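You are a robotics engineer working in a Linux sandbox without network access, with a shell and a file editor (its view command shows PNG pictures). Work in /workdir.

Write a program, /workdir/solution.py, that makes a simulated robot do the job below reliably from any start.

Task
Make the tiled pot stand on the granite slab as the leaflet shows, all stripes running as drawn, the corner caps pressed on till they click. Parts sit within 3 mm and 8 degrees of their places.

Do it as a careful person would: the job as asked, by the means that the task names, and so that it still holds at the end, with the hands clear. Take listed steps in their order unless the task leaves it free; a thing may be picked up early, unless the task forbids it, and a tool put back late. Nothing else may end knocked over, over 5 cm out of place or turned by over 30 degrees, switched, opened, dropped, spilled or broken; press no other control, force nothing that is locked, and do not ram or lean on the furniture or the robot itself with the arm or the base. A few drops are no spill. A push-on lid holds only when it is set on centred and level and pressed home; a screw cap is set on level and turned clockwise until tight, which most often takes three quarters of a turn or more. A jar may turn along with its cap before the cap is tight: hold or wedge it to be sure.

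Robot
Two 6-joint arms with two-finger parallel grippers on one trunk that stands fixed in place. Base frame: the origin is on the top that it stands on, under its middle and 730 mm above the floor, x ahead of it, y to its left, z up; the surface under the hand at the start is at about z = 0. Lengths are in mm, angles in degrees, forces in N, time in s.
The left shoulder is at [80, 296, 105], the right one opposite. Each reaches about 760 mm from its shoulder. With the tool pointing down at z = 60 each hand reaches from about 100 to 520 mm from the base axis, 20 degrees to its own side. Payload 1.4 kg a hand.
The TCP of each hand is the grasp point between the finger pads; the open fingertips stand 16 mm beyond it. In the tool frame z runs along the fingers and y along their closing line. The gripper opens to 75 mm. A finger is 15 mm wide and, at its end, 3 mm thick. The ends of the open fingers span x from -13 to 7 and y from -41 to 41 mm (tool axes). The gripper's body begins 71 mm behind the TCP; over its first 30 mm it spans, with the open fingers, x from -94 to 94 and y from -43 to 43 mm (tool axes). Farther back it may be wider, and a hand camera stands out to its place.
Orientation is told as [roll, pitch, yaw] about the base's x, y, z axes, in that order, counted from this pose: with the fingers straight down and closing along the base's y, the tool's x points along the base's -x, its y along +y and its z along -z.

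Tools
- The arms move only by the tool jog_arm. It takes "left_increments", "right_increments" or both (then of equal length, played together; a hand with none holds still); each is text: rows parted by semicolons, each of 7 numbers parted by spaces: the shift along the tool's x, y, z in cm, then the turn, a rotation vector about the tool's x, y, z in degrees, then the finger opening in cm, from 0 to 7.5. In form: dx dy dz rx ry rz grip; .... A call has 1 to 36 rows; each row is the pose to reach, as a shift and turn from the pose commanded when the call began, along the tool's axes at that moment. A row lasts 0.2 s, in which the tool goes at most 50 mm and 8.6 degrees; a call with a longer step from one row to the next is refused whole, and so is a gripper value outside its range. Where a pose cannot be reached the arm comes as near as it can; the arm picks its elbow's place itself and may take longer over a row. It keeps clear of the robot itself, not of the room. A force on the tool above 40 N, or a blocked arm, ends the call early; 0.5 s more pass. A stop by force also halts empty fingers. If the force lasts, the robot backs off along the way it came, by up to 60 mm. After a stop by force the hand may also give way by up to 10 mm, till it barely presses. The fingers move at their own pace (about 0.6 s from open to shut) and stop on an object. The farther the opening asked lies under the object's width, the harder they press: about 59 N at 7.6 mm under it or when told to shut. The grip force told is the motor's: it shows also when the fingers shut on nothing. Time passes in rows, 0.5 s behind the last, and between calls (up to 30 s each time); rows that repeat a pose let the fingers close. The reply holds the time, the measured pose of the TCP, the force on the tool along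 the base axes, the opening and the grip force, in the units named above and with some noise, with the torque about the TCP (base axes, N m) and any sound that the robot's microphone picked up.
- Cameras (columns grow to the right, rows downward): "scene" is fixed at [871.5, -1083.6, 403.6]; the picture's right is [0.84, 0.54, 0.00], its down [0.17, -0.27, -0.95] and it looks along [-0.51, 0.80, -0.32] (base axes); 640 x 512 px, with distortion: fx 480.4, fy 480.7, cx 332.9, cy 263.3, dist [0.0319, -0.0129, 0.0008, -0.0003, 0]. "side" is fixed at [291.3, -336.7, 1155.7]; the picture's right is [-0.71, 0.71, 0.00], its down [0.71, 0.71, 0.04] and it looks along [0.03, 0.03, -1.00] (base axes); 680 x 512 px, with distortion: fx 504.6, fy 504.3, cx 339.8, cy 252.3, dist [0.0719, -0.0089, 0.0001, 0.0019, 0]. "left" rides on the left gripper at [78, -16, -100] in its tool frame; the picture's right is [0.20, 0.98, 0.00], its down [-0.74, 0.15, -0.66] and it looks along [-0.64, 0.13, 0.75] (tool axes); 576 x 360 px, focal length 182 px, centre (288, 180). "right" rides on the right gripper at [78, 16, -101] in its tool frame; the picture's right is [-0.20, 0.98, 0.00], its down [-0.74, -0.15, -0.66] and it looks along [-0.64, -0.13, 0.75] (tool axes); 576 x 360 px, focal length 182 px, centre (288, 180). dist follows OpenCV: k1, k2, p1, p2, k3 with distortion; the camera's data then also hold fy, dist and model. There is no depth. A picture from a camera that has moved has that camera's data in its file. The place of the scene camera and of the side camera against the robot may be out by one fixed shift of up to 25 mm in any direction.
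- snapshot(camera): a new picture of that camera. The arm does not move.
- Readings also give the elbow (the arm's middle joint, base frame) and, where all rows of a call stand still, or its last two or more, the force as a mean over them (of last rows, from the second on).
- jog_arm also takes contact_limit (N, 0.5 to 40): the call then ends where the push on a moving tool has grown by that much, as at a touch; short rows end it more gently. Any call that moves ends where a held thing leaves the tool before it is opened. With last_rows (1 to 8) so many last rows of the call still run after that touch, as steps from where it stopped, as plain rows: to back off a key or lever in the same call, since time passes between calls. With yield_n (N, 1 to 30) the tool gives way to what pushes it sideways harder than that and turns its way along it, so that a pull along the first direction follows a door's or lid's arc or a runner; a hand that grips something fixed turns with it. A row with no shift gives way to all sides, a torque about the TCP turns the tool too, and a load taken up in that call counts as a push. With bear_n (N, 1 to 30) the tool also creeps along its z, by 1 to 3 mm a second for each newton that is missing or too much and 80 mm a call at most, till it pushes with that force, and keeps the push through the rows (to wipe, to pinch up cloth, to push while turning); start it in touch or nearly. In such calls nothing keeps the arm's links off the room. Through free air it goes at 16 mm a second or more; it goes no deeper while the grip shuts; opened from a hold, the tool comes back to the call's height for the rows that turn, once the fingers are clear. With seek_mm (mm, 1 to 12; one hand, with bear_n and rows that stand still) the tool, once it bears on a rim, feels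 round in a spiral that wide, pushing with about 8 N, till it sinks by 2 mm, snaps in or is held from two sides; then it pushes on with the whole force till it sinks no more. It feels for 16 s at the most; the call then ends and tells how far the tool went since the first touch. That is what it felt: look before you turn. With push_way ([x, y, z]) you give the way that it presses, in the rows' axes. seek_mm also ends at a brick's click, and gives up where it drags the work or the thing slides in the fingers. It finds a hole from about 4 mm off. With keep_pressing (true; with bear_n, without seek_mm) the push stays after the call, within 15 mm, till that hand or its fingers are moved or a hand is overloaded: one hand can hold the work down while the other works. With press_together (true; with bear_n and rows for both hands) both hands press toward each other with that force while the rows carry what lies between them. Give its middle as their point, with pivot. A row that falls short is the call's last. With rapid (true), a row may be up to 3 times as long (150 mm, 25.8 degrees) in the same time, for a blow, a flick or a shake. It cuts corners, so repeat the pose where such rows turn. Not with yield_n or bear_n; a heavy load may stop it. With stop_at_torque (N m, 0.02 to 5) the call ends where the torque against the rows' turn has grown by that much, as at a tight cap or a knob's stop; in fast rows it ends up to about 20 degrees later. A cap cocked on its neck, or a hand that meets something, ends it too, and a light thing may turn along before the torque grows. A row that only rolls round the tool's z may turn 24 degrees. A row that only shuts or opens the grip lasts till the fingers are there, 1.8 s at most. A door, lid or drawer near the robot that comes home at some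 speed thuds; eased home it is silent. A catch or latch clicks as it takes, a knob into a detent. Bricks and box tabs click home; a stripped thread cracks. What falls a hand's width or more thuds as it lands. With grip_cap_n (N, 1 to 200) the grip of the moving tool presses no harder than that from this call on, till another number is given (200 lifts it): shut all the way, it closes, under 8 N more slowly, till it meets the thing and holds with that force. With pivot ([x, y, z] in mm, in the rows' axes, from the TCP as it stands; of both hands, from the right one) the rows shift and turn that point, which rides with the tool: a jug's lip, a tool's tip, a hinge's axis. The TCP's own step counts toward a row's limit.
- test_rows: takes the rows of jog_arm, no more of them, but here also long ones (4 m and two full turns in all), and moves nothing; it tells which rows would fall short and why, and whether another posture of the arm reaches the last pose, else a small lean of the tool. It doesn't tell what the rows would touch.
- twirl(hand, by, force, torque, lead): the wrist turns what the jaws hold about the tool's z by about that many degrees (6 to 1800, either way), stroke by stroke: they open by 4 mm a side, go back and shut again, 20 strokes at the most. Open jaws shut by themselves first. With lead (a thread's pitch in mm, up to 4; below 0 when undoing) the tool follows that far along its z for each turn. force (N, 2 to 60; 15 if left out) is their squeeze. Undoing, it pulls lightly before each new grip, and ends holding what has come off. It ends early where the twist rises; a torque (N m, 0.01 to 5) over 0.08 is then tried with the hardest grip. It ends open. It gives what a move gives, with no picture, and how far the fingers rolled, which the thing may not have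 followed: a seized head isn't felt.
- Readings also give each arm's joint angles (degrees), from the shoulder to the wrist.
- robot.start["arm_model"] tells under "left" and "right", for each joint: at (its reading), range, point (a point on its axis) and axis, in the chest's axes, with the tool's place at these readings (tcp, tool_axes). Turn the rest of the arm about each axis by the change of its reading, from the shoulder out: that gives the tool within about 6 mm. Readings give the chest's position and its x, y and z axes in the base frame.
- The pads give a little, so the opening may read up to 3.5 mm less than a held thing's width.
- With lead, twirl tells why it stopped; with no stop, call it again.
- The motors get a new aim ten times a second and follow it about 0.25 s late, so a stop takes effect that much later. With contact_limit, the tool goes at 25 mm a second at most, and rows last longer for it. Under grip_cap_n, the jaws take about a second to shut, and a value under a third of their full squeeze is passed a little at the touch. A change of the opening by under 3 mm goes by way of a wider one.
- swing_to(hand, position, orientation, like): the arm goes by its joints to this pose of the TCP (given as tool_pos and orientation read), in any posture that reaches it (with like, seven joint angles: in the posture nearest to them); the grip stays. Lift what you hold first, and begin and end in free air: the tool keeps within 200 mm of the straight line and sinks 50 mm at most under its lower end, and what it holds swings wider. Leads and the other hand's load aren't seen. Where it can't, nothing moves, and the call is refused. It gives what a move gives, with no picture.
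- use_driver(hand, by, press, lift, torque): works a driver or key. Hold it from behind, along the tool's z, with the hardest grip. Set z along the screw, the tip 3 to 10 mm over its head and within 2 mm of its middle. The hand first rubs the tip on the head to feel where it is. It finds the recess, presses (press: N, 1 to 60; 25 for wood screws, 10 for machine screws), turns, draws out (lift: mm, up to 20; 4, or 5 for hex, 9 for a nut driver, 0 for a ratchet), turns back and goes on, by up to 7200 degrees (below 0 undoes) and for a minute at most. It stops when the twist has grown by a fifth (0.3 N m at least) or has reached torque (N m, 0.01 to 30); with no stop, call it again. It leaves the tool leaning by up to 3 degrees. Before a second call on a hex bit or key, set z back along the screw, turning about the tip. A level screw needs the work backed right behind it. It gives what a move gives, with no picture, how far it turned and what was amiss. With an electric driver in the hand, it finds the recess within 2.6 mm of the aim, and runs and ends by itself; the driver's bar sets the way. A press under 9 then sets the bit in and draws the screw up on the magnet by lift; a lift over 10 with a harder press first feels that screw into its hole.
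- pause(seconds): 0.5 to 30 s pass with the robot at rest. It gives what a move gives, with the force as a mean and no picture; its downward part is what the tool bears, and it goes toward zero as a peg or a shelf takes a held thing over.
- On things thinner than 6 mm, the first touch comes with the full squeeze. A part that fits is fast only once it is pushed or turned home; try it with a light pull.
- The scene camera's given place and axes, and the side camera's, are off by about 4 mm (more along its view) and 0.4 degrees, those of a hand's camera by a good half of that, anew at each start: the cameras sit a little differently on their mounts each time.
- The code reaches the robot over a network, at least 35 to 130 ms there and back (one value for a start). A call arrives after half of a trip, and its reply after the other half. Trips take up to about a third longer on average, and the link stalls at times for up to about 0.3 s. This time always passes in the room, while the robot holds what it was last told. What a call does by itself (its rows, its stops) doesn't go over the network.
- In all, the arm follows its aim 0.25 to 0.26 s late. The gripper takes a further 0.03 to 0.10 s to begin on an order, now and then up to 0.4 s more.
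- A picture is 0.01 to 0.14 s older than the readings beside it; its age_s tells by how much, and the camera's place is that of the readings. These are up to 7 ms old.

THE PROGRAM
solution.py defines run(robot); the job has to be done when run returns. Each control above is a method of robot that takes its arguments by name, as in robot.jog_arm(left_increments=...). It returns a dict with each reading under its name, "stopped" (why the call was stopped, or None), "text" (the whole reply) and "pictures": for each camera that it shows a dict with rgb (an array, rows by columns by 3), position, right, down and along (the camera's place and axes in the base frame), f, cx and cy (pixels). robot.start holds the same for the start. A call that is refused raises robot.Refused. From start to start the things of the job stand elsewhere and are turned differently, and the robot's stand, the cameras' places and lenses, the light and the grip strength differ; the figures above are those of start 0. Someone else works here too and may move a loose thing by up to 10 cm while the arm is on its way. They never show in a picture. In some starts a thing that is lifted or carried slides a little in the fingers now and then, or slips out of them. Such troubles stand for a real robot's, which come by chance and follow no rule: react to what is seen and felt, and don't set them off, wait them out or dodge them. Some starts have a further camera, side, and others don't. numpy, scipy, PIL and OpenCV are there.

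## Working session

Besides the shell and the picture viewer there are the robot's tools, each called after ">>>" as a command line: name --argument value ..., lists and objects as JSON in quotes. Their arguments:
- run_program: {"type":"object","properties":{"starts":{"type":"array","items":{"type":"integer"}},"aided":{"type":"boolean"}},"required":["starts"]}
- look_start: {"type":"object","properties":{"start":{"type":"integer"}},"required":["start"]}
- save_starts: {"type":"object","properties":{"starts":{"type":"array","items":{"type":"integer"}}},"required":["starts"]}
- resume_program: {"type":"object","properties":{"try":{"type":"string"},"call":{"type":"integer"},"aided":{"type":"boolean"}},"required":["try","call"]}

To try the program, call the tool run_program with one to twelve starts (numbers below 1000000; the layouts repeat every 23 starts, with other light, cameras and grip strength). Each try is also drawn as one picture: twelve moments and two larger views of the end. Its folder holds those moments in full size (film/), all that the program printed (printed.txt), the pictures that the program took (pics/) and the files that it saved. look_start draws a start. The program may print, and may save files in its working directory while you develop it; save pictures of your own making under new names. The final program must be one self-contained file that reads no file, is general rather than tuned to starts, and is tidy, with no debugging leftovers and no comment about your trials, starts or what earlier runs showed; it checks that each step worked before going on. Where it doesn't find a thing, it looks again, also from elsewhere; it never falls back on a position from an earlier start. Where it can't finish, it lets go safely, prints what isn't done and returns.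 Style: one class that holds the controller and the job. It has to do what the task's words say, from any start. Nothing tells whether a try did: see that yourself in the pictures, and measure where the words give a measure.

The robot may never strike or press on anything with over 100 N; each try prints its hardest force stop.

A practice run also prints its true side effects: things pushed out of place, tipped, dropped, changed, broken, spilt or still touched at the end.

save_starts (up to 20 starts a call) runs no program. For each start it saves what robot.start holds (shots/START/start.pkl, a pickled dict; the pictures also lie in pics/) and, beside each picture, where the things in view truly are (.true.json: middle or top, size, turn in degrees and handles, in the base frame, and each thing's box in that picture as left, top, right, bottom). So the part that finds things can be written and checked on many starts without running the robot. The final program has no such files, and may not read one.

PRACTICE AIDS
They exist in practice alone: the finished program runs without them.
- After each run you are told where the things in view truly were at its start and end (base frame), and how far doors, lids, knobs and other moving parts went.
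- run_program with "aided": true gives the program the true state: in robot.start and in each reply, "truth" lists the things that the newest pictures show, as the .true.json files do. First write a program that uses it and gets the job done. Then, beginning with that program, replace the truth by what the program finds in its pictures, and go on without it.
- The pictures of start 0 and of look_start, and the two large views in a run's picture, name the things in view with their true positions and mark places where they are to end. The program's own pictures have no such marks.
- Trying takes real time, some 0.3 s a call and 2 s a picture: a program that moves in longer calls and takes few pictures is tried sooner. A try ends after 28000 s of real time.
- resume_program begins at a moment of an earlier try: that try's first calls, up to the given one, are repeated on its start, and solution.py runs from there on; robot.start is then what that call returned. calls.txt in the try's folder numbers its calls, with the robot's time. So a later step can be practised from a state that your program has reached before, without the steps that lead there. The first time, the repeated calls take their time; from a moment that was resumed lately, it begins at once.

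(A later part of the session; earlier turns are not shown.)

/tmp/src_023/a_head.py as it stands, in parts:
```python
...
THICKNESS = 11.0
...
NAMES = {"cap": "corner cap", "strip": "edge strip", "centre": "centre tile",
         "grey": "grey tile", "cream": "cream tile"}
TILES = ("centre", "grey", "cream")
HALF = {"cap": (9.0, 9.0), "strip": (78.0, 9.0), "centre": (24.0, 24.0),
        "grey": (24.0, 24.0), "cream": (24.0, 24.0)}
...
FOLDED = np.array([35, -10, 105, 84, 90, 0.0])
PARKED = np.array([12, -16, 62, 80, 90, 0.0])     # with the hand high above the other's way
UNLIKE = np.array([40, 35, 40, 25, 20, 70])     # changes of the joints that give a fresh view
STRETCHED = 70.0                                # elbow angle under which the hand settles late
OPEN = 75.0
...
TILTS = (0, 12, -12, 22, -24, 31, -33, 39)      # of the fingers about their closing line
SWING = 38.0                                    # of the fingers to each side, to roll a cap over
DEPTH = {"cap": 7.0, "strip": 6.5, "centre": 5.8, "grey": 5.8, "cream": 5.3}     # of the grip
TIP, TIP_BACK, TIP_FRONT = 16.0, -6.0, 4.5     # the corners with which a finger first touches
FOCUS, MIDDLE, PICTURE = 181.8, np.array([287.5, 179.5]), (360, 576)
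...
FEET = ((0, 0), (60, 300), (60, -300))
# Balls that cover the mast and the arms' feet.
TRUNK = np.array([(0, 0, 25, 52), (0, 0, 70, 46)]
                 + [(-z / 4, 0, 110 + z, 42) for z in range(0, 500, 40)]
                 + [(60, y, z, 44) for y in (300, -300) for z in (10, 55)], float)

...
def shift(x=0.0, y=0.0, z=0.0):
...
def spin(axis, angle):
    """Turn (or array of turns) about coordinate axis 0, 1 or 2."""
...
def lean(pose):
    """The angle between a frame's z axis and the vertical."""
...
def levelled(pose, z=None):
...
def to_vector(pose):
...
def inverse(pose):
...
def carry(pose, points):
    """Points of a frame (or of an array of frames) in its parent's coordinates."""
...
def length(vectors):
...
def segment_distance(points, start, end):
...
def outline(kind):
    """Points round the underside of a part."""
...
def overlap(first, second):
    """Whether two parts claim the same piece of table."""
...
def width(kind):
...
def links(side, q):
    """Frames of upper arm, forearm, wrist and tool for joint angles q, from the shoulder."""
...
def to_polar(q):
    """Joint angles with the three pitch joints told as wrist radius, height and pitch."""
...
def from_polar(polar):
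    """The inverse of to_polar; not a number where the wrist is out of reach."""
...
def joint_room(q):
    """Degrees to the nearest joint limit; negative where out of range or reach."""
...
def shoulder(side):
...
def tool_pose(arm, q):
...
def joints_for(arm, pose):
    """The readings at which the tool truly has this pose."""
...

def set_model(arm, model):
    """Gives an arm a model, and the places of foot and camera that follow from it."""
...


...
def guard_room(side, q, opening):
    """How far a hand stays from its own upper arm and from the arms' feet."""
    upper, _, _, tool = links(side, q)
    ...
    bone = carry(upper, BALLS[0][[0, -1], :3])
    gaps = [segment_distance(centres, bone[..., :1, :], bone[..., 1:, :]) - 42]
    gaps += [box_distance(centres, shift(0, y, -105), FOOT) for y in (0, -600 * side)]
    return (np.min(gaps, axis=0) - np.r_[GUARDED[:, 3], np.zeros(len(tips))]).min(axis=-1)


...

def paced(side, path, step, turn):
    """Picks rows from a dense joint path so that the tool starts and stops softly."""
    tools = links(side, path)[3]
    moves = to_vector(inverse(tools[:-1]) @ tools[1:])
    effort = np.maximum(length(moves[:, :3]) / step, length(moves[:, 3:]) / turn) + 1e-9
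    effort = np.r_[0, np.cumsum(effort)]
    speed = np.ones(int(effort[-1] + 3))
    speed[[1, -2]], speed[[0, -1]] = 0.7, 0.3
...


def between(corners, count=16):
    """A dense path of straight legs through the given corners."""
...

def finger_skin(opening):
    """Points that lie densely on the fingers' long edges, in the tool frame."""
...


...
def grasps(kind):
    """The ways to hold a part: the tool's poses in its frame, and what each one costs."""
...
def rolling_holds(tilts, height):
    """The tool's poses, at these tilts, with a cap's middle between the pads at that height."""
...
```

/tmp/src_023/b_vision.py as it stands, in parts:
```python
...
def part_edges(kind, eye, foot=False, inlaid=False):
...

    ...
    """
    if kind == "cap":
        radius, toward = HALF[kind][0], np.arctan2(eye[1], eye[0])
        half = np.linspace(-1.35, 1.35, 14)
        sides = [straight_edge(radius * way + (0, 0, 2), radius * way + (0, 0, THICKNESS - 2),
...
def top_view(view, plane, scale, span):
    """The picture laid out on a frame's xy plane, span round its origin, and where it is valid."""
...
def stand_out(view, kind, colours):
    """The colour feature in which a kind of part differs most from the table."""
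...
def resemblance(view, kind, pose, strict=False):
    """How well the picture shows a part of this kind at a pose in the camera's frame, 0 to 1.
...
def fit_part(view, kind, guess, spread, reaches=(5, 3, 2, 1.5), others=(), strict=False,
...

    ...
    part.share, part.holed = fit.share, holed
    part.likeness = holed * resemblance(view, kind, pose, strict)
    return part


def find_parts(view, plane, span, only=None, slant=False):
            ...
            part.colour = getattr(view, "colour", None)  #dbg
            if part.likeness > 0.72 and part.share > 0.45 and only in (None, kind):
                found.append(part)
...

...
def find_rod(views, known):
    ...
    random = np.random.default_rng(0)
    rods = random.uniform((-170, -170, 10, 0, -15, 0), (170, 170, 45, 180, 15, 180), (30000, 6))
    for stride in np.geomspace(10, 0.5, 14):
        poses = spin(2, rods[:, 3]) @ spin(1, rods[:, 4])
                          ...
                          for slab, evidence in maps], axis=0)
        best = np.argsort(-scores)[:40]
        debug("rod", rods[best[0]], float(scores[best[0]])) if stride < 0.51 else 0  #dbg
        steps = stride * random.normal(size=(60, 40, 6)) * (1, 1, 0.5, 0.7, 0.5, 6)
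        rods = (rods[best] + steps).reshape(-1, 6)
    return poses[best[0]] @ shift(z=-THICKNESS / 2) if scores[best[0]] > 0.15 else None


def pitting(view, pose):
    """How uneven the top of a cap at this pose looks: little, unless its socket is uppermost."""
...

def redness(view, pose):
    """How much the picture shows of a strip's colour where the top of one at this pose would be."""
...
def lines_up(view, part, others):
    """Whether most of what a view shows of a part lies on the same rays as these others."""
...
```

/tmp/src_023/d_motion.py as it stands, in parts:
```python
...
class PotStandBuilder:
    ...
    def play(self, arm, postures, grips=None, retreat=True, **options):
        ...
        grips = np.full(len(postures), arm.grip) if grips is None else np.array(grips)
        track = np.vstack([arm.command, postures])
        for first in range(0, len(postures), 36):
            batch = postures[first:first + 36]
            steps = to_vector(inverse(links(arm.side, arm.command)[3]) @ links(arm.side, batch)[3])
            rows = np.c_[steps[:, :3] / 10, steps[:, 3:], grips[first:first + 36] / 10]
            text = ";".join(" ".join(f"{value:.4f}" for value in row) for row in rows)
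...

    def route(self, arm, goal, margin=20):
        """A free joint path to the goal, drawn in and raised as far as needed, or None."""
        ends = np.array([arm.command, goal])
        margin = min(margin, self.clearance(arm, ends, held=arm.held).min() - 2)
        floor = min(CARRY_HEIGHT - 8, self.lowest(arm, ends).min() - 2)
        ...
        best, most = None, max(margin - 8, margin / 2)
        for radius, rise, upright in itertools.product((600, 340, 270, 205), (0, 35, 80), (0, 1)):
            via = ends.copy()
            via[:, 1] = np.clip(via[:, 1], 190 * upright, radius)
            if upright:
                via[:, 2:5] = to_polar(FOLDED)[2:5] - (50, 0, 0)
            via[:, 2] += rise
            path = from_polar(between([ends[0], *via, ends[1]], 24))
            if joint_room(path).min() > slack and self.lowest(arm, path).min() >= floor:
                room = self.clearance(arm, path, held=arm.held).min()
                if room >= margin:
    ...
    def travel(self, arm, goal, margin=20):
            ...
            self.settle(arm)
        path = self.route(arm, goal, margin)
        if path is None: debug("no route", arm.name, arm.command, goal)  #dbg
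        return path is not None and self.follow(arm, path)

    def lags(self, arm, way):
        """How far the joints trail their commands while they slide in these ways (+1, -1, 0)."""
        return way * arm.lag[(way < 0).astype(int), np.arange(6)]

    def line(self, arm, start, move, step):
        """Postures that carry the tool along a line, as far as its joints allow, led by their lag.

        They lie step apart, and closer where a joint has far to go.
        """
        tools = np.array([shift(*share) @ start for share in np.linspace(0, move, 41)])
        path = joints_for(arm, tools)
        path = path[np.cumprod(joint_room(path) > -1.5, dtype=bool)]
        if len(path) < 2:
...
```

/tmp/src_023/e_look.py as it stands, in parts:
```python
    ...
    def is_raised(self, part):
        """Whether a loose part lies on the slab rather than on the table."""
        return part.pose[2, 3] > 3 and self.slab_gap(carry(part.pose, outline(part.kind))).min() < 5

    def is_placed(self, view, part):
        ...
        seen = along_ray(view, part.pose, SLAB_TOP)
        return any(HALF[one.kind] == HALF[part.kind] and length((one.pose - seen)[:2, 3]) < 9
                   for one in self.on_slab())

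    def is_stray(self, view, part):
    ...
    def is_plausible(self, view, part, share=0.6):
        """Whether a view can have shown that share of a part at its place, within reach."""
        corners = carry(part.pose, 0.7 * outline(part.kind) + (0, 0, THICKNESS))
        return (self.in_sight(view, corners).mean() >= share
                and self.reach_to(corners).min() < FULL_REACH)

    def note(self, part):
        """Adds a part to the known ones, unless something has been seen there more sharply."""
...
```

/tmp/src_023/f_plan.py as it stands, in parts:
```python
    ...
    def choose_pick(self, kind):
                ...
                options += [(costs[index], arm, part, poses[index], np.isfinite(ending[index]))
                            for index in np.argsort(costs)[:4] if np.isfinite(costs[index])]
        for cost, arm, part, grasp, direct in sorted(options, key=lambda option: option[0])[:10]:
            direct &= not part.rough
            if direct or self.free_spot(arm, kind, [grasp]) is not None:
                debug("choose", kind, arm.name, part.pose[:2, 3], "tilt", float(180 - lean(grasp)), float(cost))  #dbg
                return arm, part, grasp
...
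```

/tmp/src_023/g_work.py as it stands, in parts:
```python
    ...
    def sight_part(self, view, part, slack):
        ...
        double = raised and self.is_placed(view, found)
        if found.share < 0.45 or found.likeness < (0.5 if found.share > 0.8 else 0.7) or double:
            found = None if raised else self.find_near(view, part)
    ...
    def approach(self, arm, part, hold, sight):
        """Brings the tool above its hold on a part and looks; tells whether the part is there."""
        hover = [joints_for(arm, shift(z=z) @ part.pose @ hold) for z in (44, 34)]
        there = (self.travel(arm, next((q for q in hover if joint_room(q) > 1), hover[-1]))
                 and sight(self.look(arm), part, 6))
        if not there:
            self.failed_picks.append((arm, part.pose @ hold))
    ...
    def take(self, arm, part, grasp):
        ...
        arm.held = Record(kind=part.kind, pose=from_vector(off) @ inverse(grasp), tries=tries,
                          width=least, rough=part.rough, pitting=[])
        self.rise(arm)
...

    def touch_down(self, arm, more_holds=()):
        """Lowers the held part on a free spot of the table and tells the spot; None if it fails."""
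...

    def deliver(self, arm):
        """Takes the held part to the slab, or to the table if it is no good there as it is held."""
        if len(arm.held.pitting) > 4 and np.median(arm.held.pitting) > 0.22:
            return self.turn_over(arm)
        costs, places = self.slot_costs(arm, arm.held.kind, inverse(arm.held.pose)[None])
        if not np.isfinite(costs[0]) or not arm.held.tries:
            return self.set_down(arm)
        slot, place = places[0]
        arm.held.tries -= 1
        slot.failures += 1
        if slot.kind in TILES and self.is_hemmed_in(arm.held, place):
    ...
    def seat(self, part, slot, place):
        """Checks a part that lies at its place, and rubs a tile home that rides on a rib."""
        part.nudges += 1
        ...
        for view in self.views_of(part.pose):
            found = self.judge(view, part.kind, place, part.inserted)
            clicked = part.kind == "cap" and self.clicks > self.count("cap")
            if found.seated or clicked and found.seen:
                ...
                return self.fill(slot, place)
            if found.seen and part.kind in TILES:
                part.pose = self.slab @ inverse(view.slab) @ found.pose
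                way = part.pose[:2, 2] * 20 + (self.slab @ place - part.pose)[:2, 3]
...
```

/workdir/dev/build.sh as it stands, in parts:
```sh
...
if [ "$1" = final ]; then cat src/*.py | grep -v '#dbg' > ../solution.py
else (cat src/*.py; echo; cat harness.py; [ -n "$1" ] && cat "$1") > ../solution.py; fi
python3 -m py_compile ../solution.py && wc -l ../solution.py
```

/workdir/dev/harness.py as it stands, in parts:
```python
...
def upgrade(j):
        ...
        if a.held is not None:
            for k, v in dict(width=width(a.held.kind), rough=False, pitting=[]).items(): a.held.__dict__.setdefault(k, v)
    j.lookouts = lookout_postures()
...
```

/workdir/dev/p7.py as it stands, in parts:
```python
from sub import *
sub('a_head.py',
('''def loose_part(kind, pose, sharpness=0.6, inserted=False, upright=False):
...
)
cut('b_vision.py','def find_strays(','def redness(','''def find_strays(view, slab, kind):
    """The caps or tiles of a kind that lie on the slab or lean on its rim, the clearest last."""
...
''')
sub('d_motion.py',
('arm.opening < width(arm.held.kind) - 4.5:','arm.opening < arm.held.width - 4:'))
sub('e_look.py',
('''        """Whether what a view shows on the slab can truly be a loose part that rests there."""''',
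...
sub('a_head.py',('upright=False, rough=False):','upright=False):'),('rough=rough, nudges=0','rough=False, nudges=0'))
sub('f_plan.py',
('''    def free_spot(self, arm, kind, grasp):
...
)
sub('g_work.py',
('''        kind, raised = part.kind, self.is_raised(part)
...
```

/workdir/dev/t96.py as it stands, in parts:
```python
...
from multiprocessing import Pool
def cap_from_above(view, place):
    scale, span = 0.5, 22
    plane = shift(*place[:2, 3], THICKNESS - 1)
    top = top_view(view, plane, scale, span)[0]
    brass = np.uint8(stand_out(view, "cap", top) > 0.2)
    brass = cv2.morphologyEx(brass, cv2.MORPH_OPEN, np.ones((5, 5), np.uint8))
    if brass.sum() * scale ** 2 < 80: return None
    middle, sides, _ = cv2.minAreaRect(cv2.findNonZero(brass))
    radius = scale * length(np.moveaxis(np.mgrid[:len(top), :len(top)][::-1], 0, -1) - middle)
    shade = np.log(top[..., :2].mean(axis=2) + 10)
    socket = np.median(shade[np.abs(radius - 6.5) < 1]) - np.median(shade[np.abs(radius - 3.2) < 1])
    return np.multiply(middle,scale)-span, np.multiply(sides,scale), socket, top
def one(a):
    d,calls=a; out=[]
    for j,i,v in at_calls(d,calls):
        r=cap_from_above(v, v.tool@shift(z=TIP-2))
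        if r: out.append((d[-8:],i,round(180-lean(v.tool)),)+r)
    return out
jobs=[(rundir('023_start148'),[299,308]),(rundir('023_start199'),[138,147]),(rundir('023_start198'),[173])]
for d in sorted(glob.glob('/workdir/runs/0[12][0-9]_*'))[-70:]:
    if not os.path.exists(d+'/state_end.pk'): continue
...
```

View /workdir/dev/a.png

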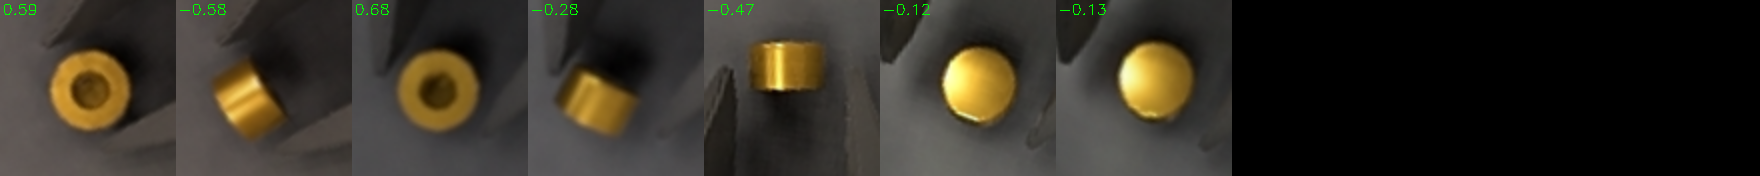

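```bash
cd /workdir/dev; cat > p8.py <<'E'
from sub import *
sub('a_head.py',
('''# Balls that cover the mast and the arms' feet.
TRUNK = np.array([(0, 0, 25, 52), (0, 0, 70, 46)]
                 + [(-z / 4, 0, 110 + z, 42) for z in range(0, 500, 40)]
''','''MAST = np.array([(0, 0, 110), (-120, 0, 590.0)])
# Balls that cover the mast and the arms' feet.
TRUNK = np.array([(0, 0, 25, 52), (0, 0, 70, 46)]
                 + [(*centre, 42) for centre in np.linspace(*MAST, 13)]
'''),
('''from its own upper arm and from the arms' feet."""''','''from its own upper arm, from the arms' feet and from the mast."""'''),
('''    gaps = [segment_distance(centres, bone[..., :1, :], bone[..., 1:, :]) - 42]
''','''    gaps = [segment_distance(centres, bone[..., :1, :], bone[..., 1:, :]) - 42,
            segment_distance(centres, *MAST - shoulder(side)[:3, 3]) - 44]
'''),
('''def finger_skin(opening):''','''def detours(ends):
    """Yields pairs of polar waypoints: drawn in and raised step by step, then scattered."""
    for radius, rise, upright in itertools.product((600, 340, 270, 205), (0, 35, 80), (0, 1)):
        via = ends.copy()
        via[:, 1] = np.clip(via[:, 1], 190 * upright, radius)
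        if upright:
            via[:, 2:5] = to_polar(FOLDED)[2:5] - (50, 0, 0)
        via[:, 2] += rise
        yield via
    for scatter in np.random.default_rng(0).normal(size=(120, 2, 6)):
        yield np.linspace(*ends, 6)[[1, -2]] + (0, 0, 20, 0, 0, 0) + scatter * SCATTER


def finger_skin(opening):'''),
('''STRETCHED = 70.0 ''','''SCATTER = np.array([8, 35, 35, 10, 10, 25])     # of a detour's polar waypoints
STRETCHED = 70.0 '''),
)
cut('b_vision.py','def pitting(view, pose):','def redness','''def cap_from_above(view, place):
    """The place, moved to the cap that lies near it, and whether that needs turning over.

    Seen from above, a cap on its rim is narrow, and one that is upside down shows its socket.
    """
    scale, span = 0.5, 24
    top = top_view(view, shift(*place[:2, 3], THICKNESS - 1), scale, span)[0]
    brass = cv2.morphologyEx(np.uint8(stand_out(view, "cap", top) > 0.2), cv2.MORPH_OPEN,
                             np.ones((5, 5), np.uint8))
    if brass.sum() * scale ** 2 < 80:
        return place, False
    middle, sides, _ = cv2.minAreaRect(cv2.findNonZero(brass))
    radius = scale * length(np.dstack(np.indices(brass.shape)[::-1]) - middle)
    rim, socket = (np.median(top[np.abs(radius - ring) < 1, :2]) for ring in (6.5, 3.2))
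    debug("from above", np.multiply(middle, scale) - span, np.multiply(sides, scale), float(socket / rim))  #dbg
    return (shift(*np.multiply(middle, scale) - span) @ place,
            scale * min(sides) < 15.5 or socket < 0.78 * rim)


''')
sub('b_vision.py',
('''    part.likeness = holed * resemblance(view, kind, pose, strict)
''','''    part.likeness = holed * resemblance(view, kind, pose, strict)
    tumbled = kind == "cap" and part.sharpness > 0.8 and part.likeness > 0.87     # any side up
    part.outlined = fit.share > (0.3 if tumbled else 0.45)
'''),
('part.likeness > 0.72 and part.share > 0.45 and','part.likeness > 0.72 and part.outlined and'),
('''    rods = random.uniform((-170, -170, 10, 0, -15, 0), (170, 170, 45, 180, 15, 180), (30000, 6))
''','''    rods = random.uniform((-180, -180, 10, 0, -15, 0), (180, 180, 45, 180, 15, 180), (30000, 6))
'''),
('''        best = np.argsort(-scores)[:40]
''','''        scores += np.minimum(points[..., 2].min(axis=1), 0) / 20         # the table bears it
        best = np.argsort(-scores)[:40]
'''),
('''        rods = (rods[best] + steps).reshape(-1, 6)
''','''        rods = (rods[best] + steps).reshape(-1, 6)
        rods[:, 4] = np.clip(rods[:, 4], -20, 20)
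'''),
)
sub('d_motion.py',
('''        track = np.vstack([arm.command, postures])
''','''        track = np.vstack([arm.command, postures])
        if len(postures) and length(track[1] - track[0]) > 4:      # lest the first row be too long
            lead = np.linspace(track[0], track[1], int(length(track[1] - track[0]) / 4) + 2)[1:-1]
            postures, grips = np.vstack([lead, postures]), np.r_[[grips[0]] * len(lead), grips]
'''),
('''        for radius, rise, upright in itertools.product((600, 340, 270, 205), (0, 35, 80), (0, 1)):
            via = ends.copy()
            via[:, 1] = np.clip(via[:, 1], 190 * upright, radius)
            if upright:
                via[:, 2:5] = to_polar(FOLDED)[2:5] - (50, 0, 0)
            via[:, 2] += rise
''','''        for via in detours(ends):
'''),
('''        path = self.route(arm, goal, margin)
        if path is None: debug("no route", arm.name, arm.command, goal)  #dbg
        return path is not None and self.follow(arm, path)
''','''        path = self.route(arm, goal, margin)
        if path is None: debug("no route", arm.name, arm.command, goal)  #dbg
        there = path is not None and self.follow(arm, path)
        if not there and self.clearance(arm, arm.q, held=arm.held) < 20:
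            self.back_off(arm)
        return there

    def back_off(self, arm):
        """Takes an arm that is in a tight place a little way toward more room."""
        goals = arm.q + np.random.default_rng(0).normal(0, 5, (300, 6))
        goals = goals[(joint_room(goals) > 0) & (self.lowest(arm, goals) > self.lowest(arm, arm.q))]
        if len(goals):
            room = self.clearance(arm, np.linspace(arm.q, goals, 4), held=arm.held).sum(axis=0)
            debug("back off", float(self.clearance(arm, arm.q, held=arm.held)), float(room.max() / 4))  #dbg
            self.follow(arm, between([arm.q, goals[room.argmax()]]))
'''),
)
sub('e_look.py',
('''        return part.pose[2, 3] > 3 and self.slab_gap(carry(part.pose, outline(part.kind))).min() < 5
''','''        gap = self.slab_gap(carry(part.pose, outline(part.kind))).min()
        return part.pose[2, 3] > 3 and gap < 5 + lean(part.pose) / 4
'''),
('''        return any(HALF[one.kind] == HALF[part.kind] and length((one.pose - seen)[:2, 3]) < 9
                   for one in self.on_slab())
''','''        return any(length((one.pose - seen)[:2, 3]) < 9 or overlap(one, part)
                   for one in self.on_slab() if HALF[one.kind] == HALF[part.kind])
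'''),
('''        corners = carry(part.pose, 0.7 * outline(part.kind) + (0, 0, THICKNESS))
        return (self.in_sight(view, corners).mean() >= share
''','''        corners = carry(part.pose, 0.7 * outline(part.kind) + (0, 0, THICKNESS))
        held = view.held and [Record(kind=view.held.kind, pose=view.tool @ view.held.pose)]
        return (self.in_sight(view, corners).mean() >= share
                and not (held and lines_up(view, part, held))
'''),
)
sub('g_work.py',
('if found.share < 0.45 or found.likeness < (0.5 if found.share > 0.8 else 0.7) or double:','if not found.outlined or found.likeness < (0.5 if found.share > 0.8 else 0.7) or double:'),
('''                          width=least, rough=part.rough, pitting=[])''','''                          grasp=grasp, width=least, rough=part.rough)'''),
('''            if kind == "cap":
                arm.held.pitting.append(pitting(view, seen))
''',''),
('''        if len(arm.held.pitting) > 4 and np.median(arm.held.pitting) > 0.22:
            return self.turn_over(arm)
        costs, places = self.slot_costs(arm, arm.held.kind, inverse(arm.held.pose)[None])
        if not np.isfinite(costs[0]) or not arm.held.tries:
            return self.set_down(arm)
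''','''        costs, places = self.slot_costs(arm, arm.held.kind, inverse(arm.held.pose)[None])
        if arm.held.kind == "cap" and not (arm.held.tries and np.isfinite(costs[0]) or arm.held.tries == 2):
            return self.right_cap(arm)
        if not np.isfinite(costs[0]) or not arm.held.tries:
            return self.set_down(arm)
'''),
('''        """Checks a part that lies at its place, and rubs a tile home that rides on a rib."""''',
'''        """Checks a part at its place; presses a doubtful strip home, rubs a tile off a rib."""'''),
('''            found = self.judge(view, part.kind, place, part.inserted)
''','''            found = self.judge(view, part.kind, place, part.inserted and part.nudges > 1)
'''),
('''            if found.seen and part.kind in TILES:
''','''            if part.kind == "strip" and part.inserted and part.nudges == 1:
                part.pose = self.slab @ place
                return self.prod(part, 10)
            if found.seen and part.kind in TILES:
'''),
)
cut('g_work.py','    def touch_down(','    def deliver(','''    def touch_down(self, arm, spot):
        """Lowers the held part on a spot of the table that proves free; tells whether it has."""
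        debug("spot", spot[:2, 3])  #dbg
        tool = spot @ arm.held.grasp
        if not self.travel(arm, joints_for(arm, shift(z=34) @ tool)) or arm.held is None:
            self.seen[length(self.ground - spot[:3, 3]) < 45] = 0
            return False
        self.note_parts(self.look(arm), 250)
        if self.table_room(arm.held.kind, spot[None])[0] < 5:
            return False
        self.descend(arm, tool, 16, push=5)
        return arm.held is not None

    def set_down(self, arm):
        """Puts the held part where it can be taken up with a better grasp."""
        spot = self.free_spot(arm, arm.held.kind, [arm.held.grasp])
        if spot is None:
            raise RuntimeError(f"there is no room to set the {NAMES[arm.held.kind]} down")
        if self.touch_down(arm, spot):
            self.release(arm, levelled(tool_pose(arm, arm.q) @ arm.held.pose, 0))

    def right_cap(self, arm):
        """Sets down a cap that may have tumbled, and rolls it on till it stands upright."""
        def swing(start, end, height):
            holds = rolling_holds(np.linspace(start, end, 30), height + 6)
            self.follow(arm, np.vstack([arm.command, joints_for(arm, spot @ holds)]))
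            self.descend(arm, spot @ rolling_holds(end, height), 6)

        grasp, size = arm.held.grasp, width("cap")
        arm.held.grasp = grasp = spin(2, np.degrees(np.arctan2(grasp[0, 1], grasp[1, 1]))) @ grasp
        spot = self.free_spot(arm, "cap", [grasp, *rolling_holds((-SWING, SWING), ROLL_LOW)])
        if spot is None:
            return self.set_down(arm)
        if not self.touch_down(arm, spot):
            return
        for tilt in (np.degrees(np.arcsin(grasp[0, 2])), SWING, SWING):
            self.set_grip(arm, size + 10, ease=True)
            swing(tilt, -SWING, ROLL_LOW)
            spot, tumbled = cap_from_above(self.look(arm), spot)
            if not tumbled:
                break
            debug("TURN OVER", float(tilt))  #dbg
            self.descend(arm, spot @ rolling_holds(-SWING, ROLL_LOW), 6)
            self.set_grip(arm, size - 8)
            debug("regrip", arm.opening, arm.force)  #dbg
            if arm.held is not None:
                swing(-SWING, SWING, ROLL_HIGH)
            if arm.held is None:
                return
        self.release(arm, spot)

''')
sub('g_work.py',('''        if arm.held.kind == "cap" and not (arm.held.tries and np.isfinite(costs[0]) or arm.held.tries == 2):
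            return self.right_cap(arm)
        if not np.isfinite(costs[0]) or not arm.held.tries:
            return self.set_down(arm)
''','''        if not np.isfinite(costs[0]) or not arm.held.tries:
            doubtful = arm.held.kind == "cap" and arm.held.tries < 2
            return self.right_cap(arm) if doubtful else self.set_down(arm)
'''))
sub('a_head.py',('''to roll a cap over
''','''to roll a cap over
ROLL_LOW, ROLL_HIGH = 7.0, 10.0                 # heights at which it is gripped and let go
'''))
s=open('harness.py').read().replace("rough=False, pitting=[]","rough=False, grasp=inverse(a.held.pose)");open('harness.py','w').write(s)
E
PYTHONPATH=. python3 p8.py && ./build.sh && awk 'length>100 && !/#dbg/ {print FILENAME": "FNR}' src/*.py
cat >> t91.py <<'E'
go('023_start145',calls('023_start145',196,214),(376,-192,95,17))
go('023_start145',calls('023_start145',264,320),(376,-192,95,17))
go('023_start145',calls('023_start145',500,541),(376,-192,95,17))
go('023_start199',calls('023_start199',264,283))
E
python3 t91.py; python3 t89.py 023_start145:205,207,209,211,213,215
```

```text
2422 ../solution.py
rod [-95.65  14.26  37.91  98.21  -0.09 -57.55] 0.23674993216991425
022_start176 5 2.2 [-92.58  17.77  36.     0.     0.    97.72]
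rod [-30.74  71.88  31.76  15.22   4.96  81.  ] 0.7632911205291748
022_start183 4 1.9 [ -32.32   72.58   33.     -0.     -0.   -164.23]
rod [ 98.44 -31.62  23.1   73.03  12.25  82.26] 0.7919507622718811
022_start160 4 1.8 None
rod [-171.05  221.93   53.66   35.41   15.85  -34.91] 0.0
022_start145 5 2.4 None
rod [-145.6   -79.13   20.78   10.91  -11.66  198.49] 0.4720039367675781
023_start145 5 2.3 [-154.11  -78.12   17.      0.      0.      9.3 ]
rod [-146.63  -79.95   19.85   11.79  -12.29 -178.4 ] 0.30137524008750916
023_start145 5 2.3 [-153.75  -78.75   17.      0.      0.      9.19]
rod [-145.67  -79.15   20.25   11.52  -12.04    9.44] 0.4112202525138855
023_start145 5 2.4 [-153.74  -78.17   17.      0.      0.      9.19]
rod [-122.93  -25.84   24.59  154.04   13.2   129.21] 0.5121198892593384
023_start199 5 2.4 None
```

View /workdir/dev/a.png

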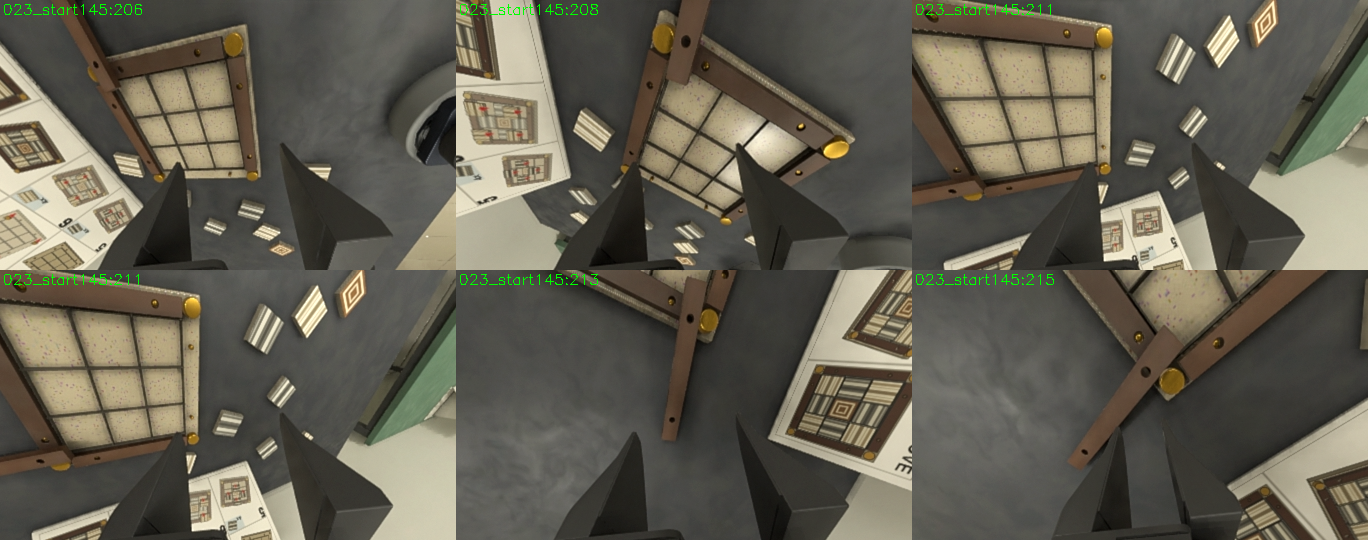

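```bash
cd /workdir/dev; cat > p9.py <<'E'
from sub import *
sub('a_head.py',('''def paced(side, path, step, turn):
    """Picks rows from a dense joint path so that the tool starts and stops softly."""
    tools = links(side, path)[3]
    moves = to_vector(inverse(tools[:-1]) @ tools[1:])
    effort = np.maximum(length(moves[:, :3]) / step, length(moves[:, 3:]) / turn) + 1e-9
    effort = np.r_[0, np.cumsum(effort)]
''','''def efforts(side, path, step, turn):
    """How many rows of that step and turn each leg of a joint path takes."""
    tools = links(side, path)[3]
    moves = to_vector(inverse(tools[:-1]) @ tools[1:])
    return np.maximum(length(moves[:, :3]) / step, length(moves[:, 3:]) / turn)


def paced(side, path, step, turn):
    """Picks rows from a dense joint path so that the tool starts and stops softly."""
    effort = np.r_[0, np.cumsum(efforts(side, path, step, turn) + 1e-9)]
'''))
sub('d_motion.py',('''        if len(postures) and length(track[1] - track[0]) > 4:      # lest the first row be too long
            lead = np.linspace(track[0], track[1], int(length(track[1] - track[0]) / 4) + 2)[1:-1]
''','''        if len(postures):                          # the first may be too far off for one row
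            lead = np.linspace(*track[:2], int(efforts(arm.side, track[:2], 45, 8)[0]) + 2)[1:-1]
'''))
E
PYTHONPATH=. python3 p9.py
cat > t97.py <<'E'
from off import *
import off; off.debug=lambda *a:0
from multiprocessing import Pool
old={}
exec(''.join(open(f).read() for f in sorted(glob.glob('/tmp/src_023/*.py'))),old); old['debug']=lambda *a:0
def check(j,K):
    out=[]
    for part in j.parts:
        if abs(part.pose[1,3])>330 or part.pose[0,3]>230: continue
        poses=grasps(part.kind)[0];opts=[]
        for arm in j.arms:
            e=K.slot_costs(j,arm,part.kind,poses)[0];c=K.pick_costs(j,arm,part)+np.where(np.isfinite(e),e,50)
            opts+=[(c[i],arm,poses[i]) for i in np.argsort(c)[:3] if np.isfinite(c[i])]
        opts.sort(key=lambda o:o[0]);r=[]
        for c,arm,g in opts[:3]:
            for a in j.arms: a.q=a.command=PARKED.copy();a.held=None;a.grip=width(part.kind)+20
            t=time.time();r.append((round(float(c)),int(K.route(j,arm,joints_for(arm,shift(z=44)@part.pose@g)) is not None),round(time.time()-t,1)))
        out.append((part.kind,part.pose[:2,3].round(),r))
    return out
def one(d):
    S=states(d);j=state(d,S[0]);a=check(j,PotStandBuilder);j.__class__=old['PotStandBuilder'];b=check(j,old['PotStandBuilder'])
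    return [f'{d[-12:]} L{int(d.split("start")[1])%23} {x[0]} {x[1]} new {x[2]} old {y[2]}' for x,y in zip(a,b) if not x[2] or not x[2][0][1] or not y[2] or not y[2][0][1] or x[2][0][0]>y[2][0][0]+2]
D={}
for d in sorted(glob.glob('/workdir/runs/02[0-3]_*')):
    if states(d): D.setdefault(int(d.split('start')[1])%23,[]).append(d)
print(len(D))
for r in Pool(2).imap(one,[d for v in D.values() for d in v[-2:]]):
    for l in r: print(l)
E
time python3 t97.py
```

```text
21
020_start101 L9 cap [ 129. -294.] new [] old []
021_start124 L9 cap [ 128. -294.] new [] old []
020_start108 L16 grey [  34. -168.] new [] old []
021_start131 L16 grey [  28. -162.] new [] old []
/020_start88 L19 strip [104.  94.] new [(6, 1, 0.0), (6, 1, 0.0), (7, 1, 0.0)] old [(3, 1, 0.0), (3, 1, 0.0), (3, 1, 0.0)]
/020_start92 L0 grey [  50. -111.] new [(6, 1, 0.0), (6, 1, 0.0), (12, 1, 0.1)] old [(3, 1, 0.0), (3, 1, 0.0), (3, 1, 0.0)]
021_start115 L0 grey [  53. -111.] new [(6, 1, 0.0), (8, 1, 0.0), (15, 1, 0.0)] old [(3, 1, 0.0), (3, 1, 0.0), (3, 1, 0.0)]
/020_start97 L5 centre [  -5. -126.] new [(3, 0, 2.4), (4, 0, 2.5), (4, 0, 2.3)] old [(3, 0, 0.3), (3, 0, 0.3), (4, 1, 0.3)]
021_start120 L5 centre [  -7. -128.] new [(3, 0, 2.5), (3, 1, 2.6), (4, 0, 2.3)] old [(3, 0, 0.3), (3, 0, 0.3), (4, 0, 0.4)]
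/021_start89 L20 cream [115. 189.] new [] old []
023_start194 L10 strip [  40. -185.] new [(5, 1, 0.4), (5, 1, 0.3), (6, 1, 0.4)] old [(5, 0, 0.3), (5, 0, 0.3), (6, 0, 0.4)]
real	2m24.612s
user	3m58.416s
sys	0m33.645s
```

```bash
cd /workdir/dev; for r in 020_start97 021_start120; do grep -E 'choose centre|no route|shove centre|meet' ../runs/$r/debug.txt | cut -c1-150|head; done; cat > t98.py <<'E'
from off import *
import off; off.debug=lambda *a:0
d=rundir('020_start97');j=state(d,states(d)[0]);part=j.loose('centre')[0];poses=grasps('centre')[0];arm=j.arms[1]
e=j.slot_costs(arm,'centre',poses)[0];c=j.pick_costs(arm,part)+np.where(np.isfinite(e),e,50)
for a in j.arms: a.q=a.command=PARKED.copy();a.held=None;a.grip=68
for i in np.argsort(c)[:8]:
    goal=joints_for(arm,shift(z=44)@part.pose@poses[i]);ends=np.array([PARKED,goal]);R=[]
    for via in detours(to_polar(ends)):
        path=from_polar(between([to_polar(PARKED),*via,to_polar(goal)],24))
        if joint_room(path).min()>0 and j.lowest(arm,path).min()>40: cl=j.clearance(arm,path);R.append((cl.min(),cl.argmin()))
    print(round(c[i],1),goal.round(0),to_polar(goal).round(0),j.clearance(arm,ends).round(0),np.round(sorted(R)[-3:]).tolist(), j.route(arm,goal) is not None)
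E
python3 t98.py
```

```text
[296] choose centre right [  -4.5  -126.06] tilt 0.00 3.24
[296] no route right [ 39.25  34.33  70.88  65.69 119.72  84.81] [121.88 -11.51 126.63  60.28  88.42 -36.9 ]
[296] choose centre right [  -4.5  -126.06] tilt 12.00 3.38
[296] no route right [ 39.25  34.33  70.88  65.69 119.72  84.81] [114.88 -20.83 132.41  55.36  79.78 -43.13]
[296] choose centre right [  -4.5  -126.06] tilt 22.00 3.99
[290] choose centre right [  -6.83 -127.99] tilt 0.00 3.15
[290] no route right [ 12.75  26.63  82.08  56.1   82.51 -30.6 ] [122.43 -11.68 126.88  60.29  88.1  -36.66]
[290] choose centre right [  -6.83 -127.99] tilt 12.00 3.30
[290] no route right [ 12.75  26.63  82.08  56.1   82.51 -30.6 ] [115.45 -21.13 132.7   55.38  79.56 -42.84]
[290] choose centre right [  -6.83 -127.99] tilt 12.00 3.82
[290] no route right [ 12.75  26.63  82.08  56.1   82.51 -30.6 ] [127.53  -1.55 120.86  66.28  94.67 -31.14]
[290] choose centre right [  -6.83 -127.99] tilt 22.00 3.93
[290] shove centre right [  -6.83 -127.99] [125.89 -23.14   0.  ] 0.00 [-6.25 35.45  2.5 ]
[290] no route right [ 12.75  26.63  82.08  56.1   82.51 -30.6 ] [126.41  -4.66 121.27  58.7   88.15 -17.67]
[290] choose centre right [  -6.83 -127.99] tilt 22.00 3.93
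3.4 [122. -12. 127.  60.  88. -37.] [122. 195. 209. 175.  88. -37.] [53. 17.] [[-22.0, 67.0], [-18.0, 66.0], [-2.0, 65.0]] False
3.7 [115. -21. 132.  55.  80. -43.] [115. 156. 212. 167.  80. -43.] [53.  0.] [[-9.0, 64.0], [-9.0, 69.0], [-2.0, 70.0]] False
4.0 [127.  -1. 121.  66.  95. -31.] [127. 236. 197. 185.  95. -31.] [53. 11.] [[-53.0, 61.0], [-23.0, 63.0], [-3.0, 62.0]] False
4.1 [120. -28. 137.  51. 105.  49.] [120. 127. 209. 161. 105.  49.] [53. 24.] [[24.0, 72.0], [24.0, 72.0], [24.0, 72.0]] True
4.6 [131.   9. 115.  73. 100. -26.] [131. 278. 174. 197. 100. -26.] [53. 21.] [[-23.0, 61.0], [-17.0, 46.0], [-5.0, 59.0]] False
5.0 [ 136.  -32.  142.   60.  100. -113.] [ 136.  111.  194.  170.  100. -113.] [53. 28.] [[28.0, 72.0], [28.0, 72.0], [28.0, 72.0]] True
5.3 [128. -33. 142.  49. 114.  55.] [128. 106. 201. 157. 114.  55.] [53. 41.] [[41.0, 72.0], [41.0, 72.0], [41.0, 72.0]] True
6.5 [107. -28. 137.  52.  71. -49.] [107. 129. 209. 162.  71. -49.] [53. -2.] [[-2.0, 72.0], [-2.0, 72.0], [-2.0, 72.0]] True
```

```bash
cd /workdir/dev; cat > p10.py <<'E'
from sub import *
sub('a_head.py',('normal(size=(120, 2, 6))','normal(size=(50, 2, 6))'),
('''def set_model(arm, model):''','''def hovering(arm, pose):
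    """The posture above a tool pose from which the arm looks before it comes down."""
    high, low = (joints_for(arm, shift(z=z) @ pose) for z in (44, 34))
    return high if joint_room(high) > 1 else low


def set_model(arm, model):'''))
sub('d_motion.py',('def route(self, arm, goal, margin=20):','def route(self, arm, goal, margin=20, other_q=None):'),
('self.clearance(arm, ends, held=arm.held).min() - 2)','self.clearance(arm, ends, held=arm.held, other_q=other_q).min() - 2)'),
('room = self.clearance(arm, path, held=arm.held).min()','room = self.clearance(arm, path, held=arm.held, other_q=other_q).min()'))
sub('g_work.py',('''        hover = [joints_for(arm, shift(z=z) @ part.pose @ hold) for z in (44, 34)]
        there = (self.travel(arm, next((q for q in hover if joint_room(q) > 1), hover[-1]))
                 and sight(self.look(arm), part, 6))
''','''        there = self.travel(arm, hovering(arm, part.pose @ hold)) and sight(self.look(arm), part, 6)
'''))
sub('f_plan.py',('np.argsort(costs)[:4] if','np.argsort(costs)[:8] if'),
('''            if direct or self.free_spot(arm, kind, [grasp]) is not None:
''','''            if ((direct or self.free_spot(arm, kind, [grasp]) is not None) and self.route(
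                    arm, hovering(arm, part.pose @ grasp), other_q=PARKED) is not None):
'''),('key=lambda option: option[0])[:10]:','key=lambda option: option[0])[:16]:'))
E
PYTHONPATH=. python3 p10.py; ./build.sh; awk 'length>100 && !/#dbg/ {print FILENAME": "FNR}' src/*.py; sed -n '/def route/,/return best/p' src/d_motion.py; sed -n '/def choose_pick/,/return None/p' src/f_plan.py; cat rp.py
```

```text
2431 ../solution.py
    def route(self, arm, goal, margin=20, other_q=None):
        """A free joint path to the goal, drawn in and raised as far as needed, or None."""
        ends = np.array([arm.command, goal])
        margin = min(margin, self.clearance(arm, ends, held=arm.held, other_q=other_q).min() - 2)
        floor = min(CARRY_HEIGHT - 8, self.lowest(arm, ends).min() - 2)
        slack = min(0, joint_room(ends).min() - 0.5)
        ends = to_polar(ends)
        best, most = None, max(margin - 8, margin / 2)
        for via in detours(ends):
            path = from_polar(between([ends[0], *via, ends[1]], 24))
            if joint_room(path).min() > slack and self.lowest(arm, path).min() >= floor:
                room = self.clearance(arm, path, held=arm.held, other_q=other_q).min()
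                if room >= margin:
                    return path
                if room > most:
                    best, most = path, room
        return best
    def choose_pick(self, kind):
        """The best (arm, part, grasp): straight to a slot if it can be, else by the table."""
        poses, options = grasps(kind)[0], []
        for arm in self.arms:
            ending = self.slot_costs(arm, kind, poses)[0]
            for part in self.loose(kind):
                costs = self.pick_costs(arm, part) + (arm is not self.active)
                costs += np.where(np.isfinite(ending), ending, 50)
                costs += self.grudge(arm, part.pose @ poses)
                costs -= 100 * self.is_raised(part)    # one that lies on the slab is in the way
                options += [(costs[index], arm, part, poses[index], np.isfinite(ending[index]))
                            for index in np.argsort(costs)[:8] if np.isfinite(costs[index])]
        for cost, arm, part, grasp, direct in sorted(options, key=lambda option: option[0])[:16]:
            direct &= not part.rough
            if ((direct or self.free_spot(arm, kind, [grasp]) is not None) and self.route(
                    arm, hovering(arm, part.pose @ grasp), other_q=PARKED) is not None):
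                debug("choose", kind, arm.name, part.pose[:2, 3], "tilt", float(180 - lean(grasp)), float(cost))  #dbg
                return arm, part, grasp
        return None
from off import *
import off, copy
off.debug=lambda *a:0
def recs(s,what,batch='015'):
    for r in pickle.load(open(f'rep/{batch}_{s}.pk','rb')):
        if r.what==what:
            r.view.image=cv2.imdecode(r.view.image,1);r.view.clear=cv2.imdecode(r.view.clear,0);r.s=s;yield r
STARTS=(69,70,71,72,73,74,76,77,78,80,81,85)
def draw(v,items,s=2,half=(110,75),at=None):
    im=cv2.resize(np.clip(v.image*1.4,0,255).astype(np.uint8),None,fx=s,fy=s,interpolation=cv2.INTER_CUBIC)
    for kind,P,c in items:
        px=project(carry(inverse(v.camera)@P,outline(kind)+(0,0,11)))
        for u in px: cv2.circle(im,tuple(np.round((u+.5)*s).astype(int)),2,c,-1)
    c=project(carry(inverse(v.camera)@items[0][1],np.zeros((1,3))))[0]
    x=int(np.clip(c[0],half[0],576-half[0]));y=int(np.clip(c[1],half[1],360-half[1]))
    return im[(y-half[1])*s:(y+half[1])*s,(x-half[0])*s:(x+half[0])*s].copy()
def mkjob(r):
    j=PotStandBuilder.__new__(PotStandBuilder);j.__dict__.update(r.job.__dict__);return j
```

```bash
cd /workdir/dev; ls; wc -l src/*.py; cat build.sh; ls ../runs | tail -15
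```

```text
__pycache__
a.png
b.png
ba.pkl
body.pkl
build.sh
c.png
cal.pkl
close.pkl
det.pkl
f1.py
fits0.pkl
fits1.pkl
fs.pkl
guard.pkl
h.py
harness.py
insp.pkl
kin.py
lagdata.pkl
leaf.pkl
mont.py
off.py
p10.py
p2.py
p3.py
p4.py
p5.py
p6.py
p7.py
p8.py
p9.py
p_tidy.py
pres.pkl
rep
rp.py
shw.py
slabv.pkl
src
sub.py
t1.py
t10.py
t11.py
t12.py
t13.py
t14.py
t15.py
t16.py
t17.py
t18.py
t19.py
t2.py
t20.py
t21.py
t22.py
t23.py
t24.py
t25.py
t26.py
t27.py
t28.py
t29.py
t3.py
t30.py
t31.py
t32.py
t33.py
t34.py
t35.py
t36.py
t37.py
t38.py
t39.py
t4.py
t40.py
t41.py
t42.py
t43.py
t44.py
t45.py
t46.py
t47.py
t48.py
t49.py
t5.py
t50.py
t51.py
t52.py
t53.py
t54.py
t55.py
t56.py
t57.py
t58.py
t59.py
t6.py
t60.py
t61.py
t62.py
t63.py
t64.py
t65.py
t66.py
t67.py
t68.py
t69.py
t7.py
t70.py
t71.py
t72.py
t73.py
t74.py
t75.py
t76.py
t77.py
t78.py
t79.py
t8.py
t80.py
t81.py
t82.py
t83.py
t84.py
t85.py
t86.py
t87.py
t88.py
t89.py
t9.py
t90.py
t91.py
t92.py
t93.py
t94.py
t95.py
t96.py
t97.py
t98.py
tm.py
v.sh
v0.py
x_blind.py
x_drag.py
x_drop.py
x_guard.py
x_open.py
x_rel.py
x_survey.py
x_swing.py
zerr.pkl
   565 src/a_head.py
   488 src/b_vision.py
   234 src/d_motion.py
   350 src/e_look.py
   177 src/f_plan.py
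   563 src/g_work.py
     4 src/h_run.py
  2381 total
#!/bin/bash
# build.sh [final] [extra dev file]
cd /workdir/dev
if [ "$1" = final ]; then cat src/*.py | grep -v '#dbg' > ../solution.py
else (cat src/*.py; echo; cat harness.py; [ -n "$1" ] && cat "$1") > ../solution.py; fi
python3 -m py_compile ../solution.py && wc -l ../solution.py
022_start175
022_start176
022_start183
023_start145
023_start148
023_start152
023_start153
023_start160
023_start176
023_start183
023_start187
023_start194
023_start198
023_start199
023_start206
```

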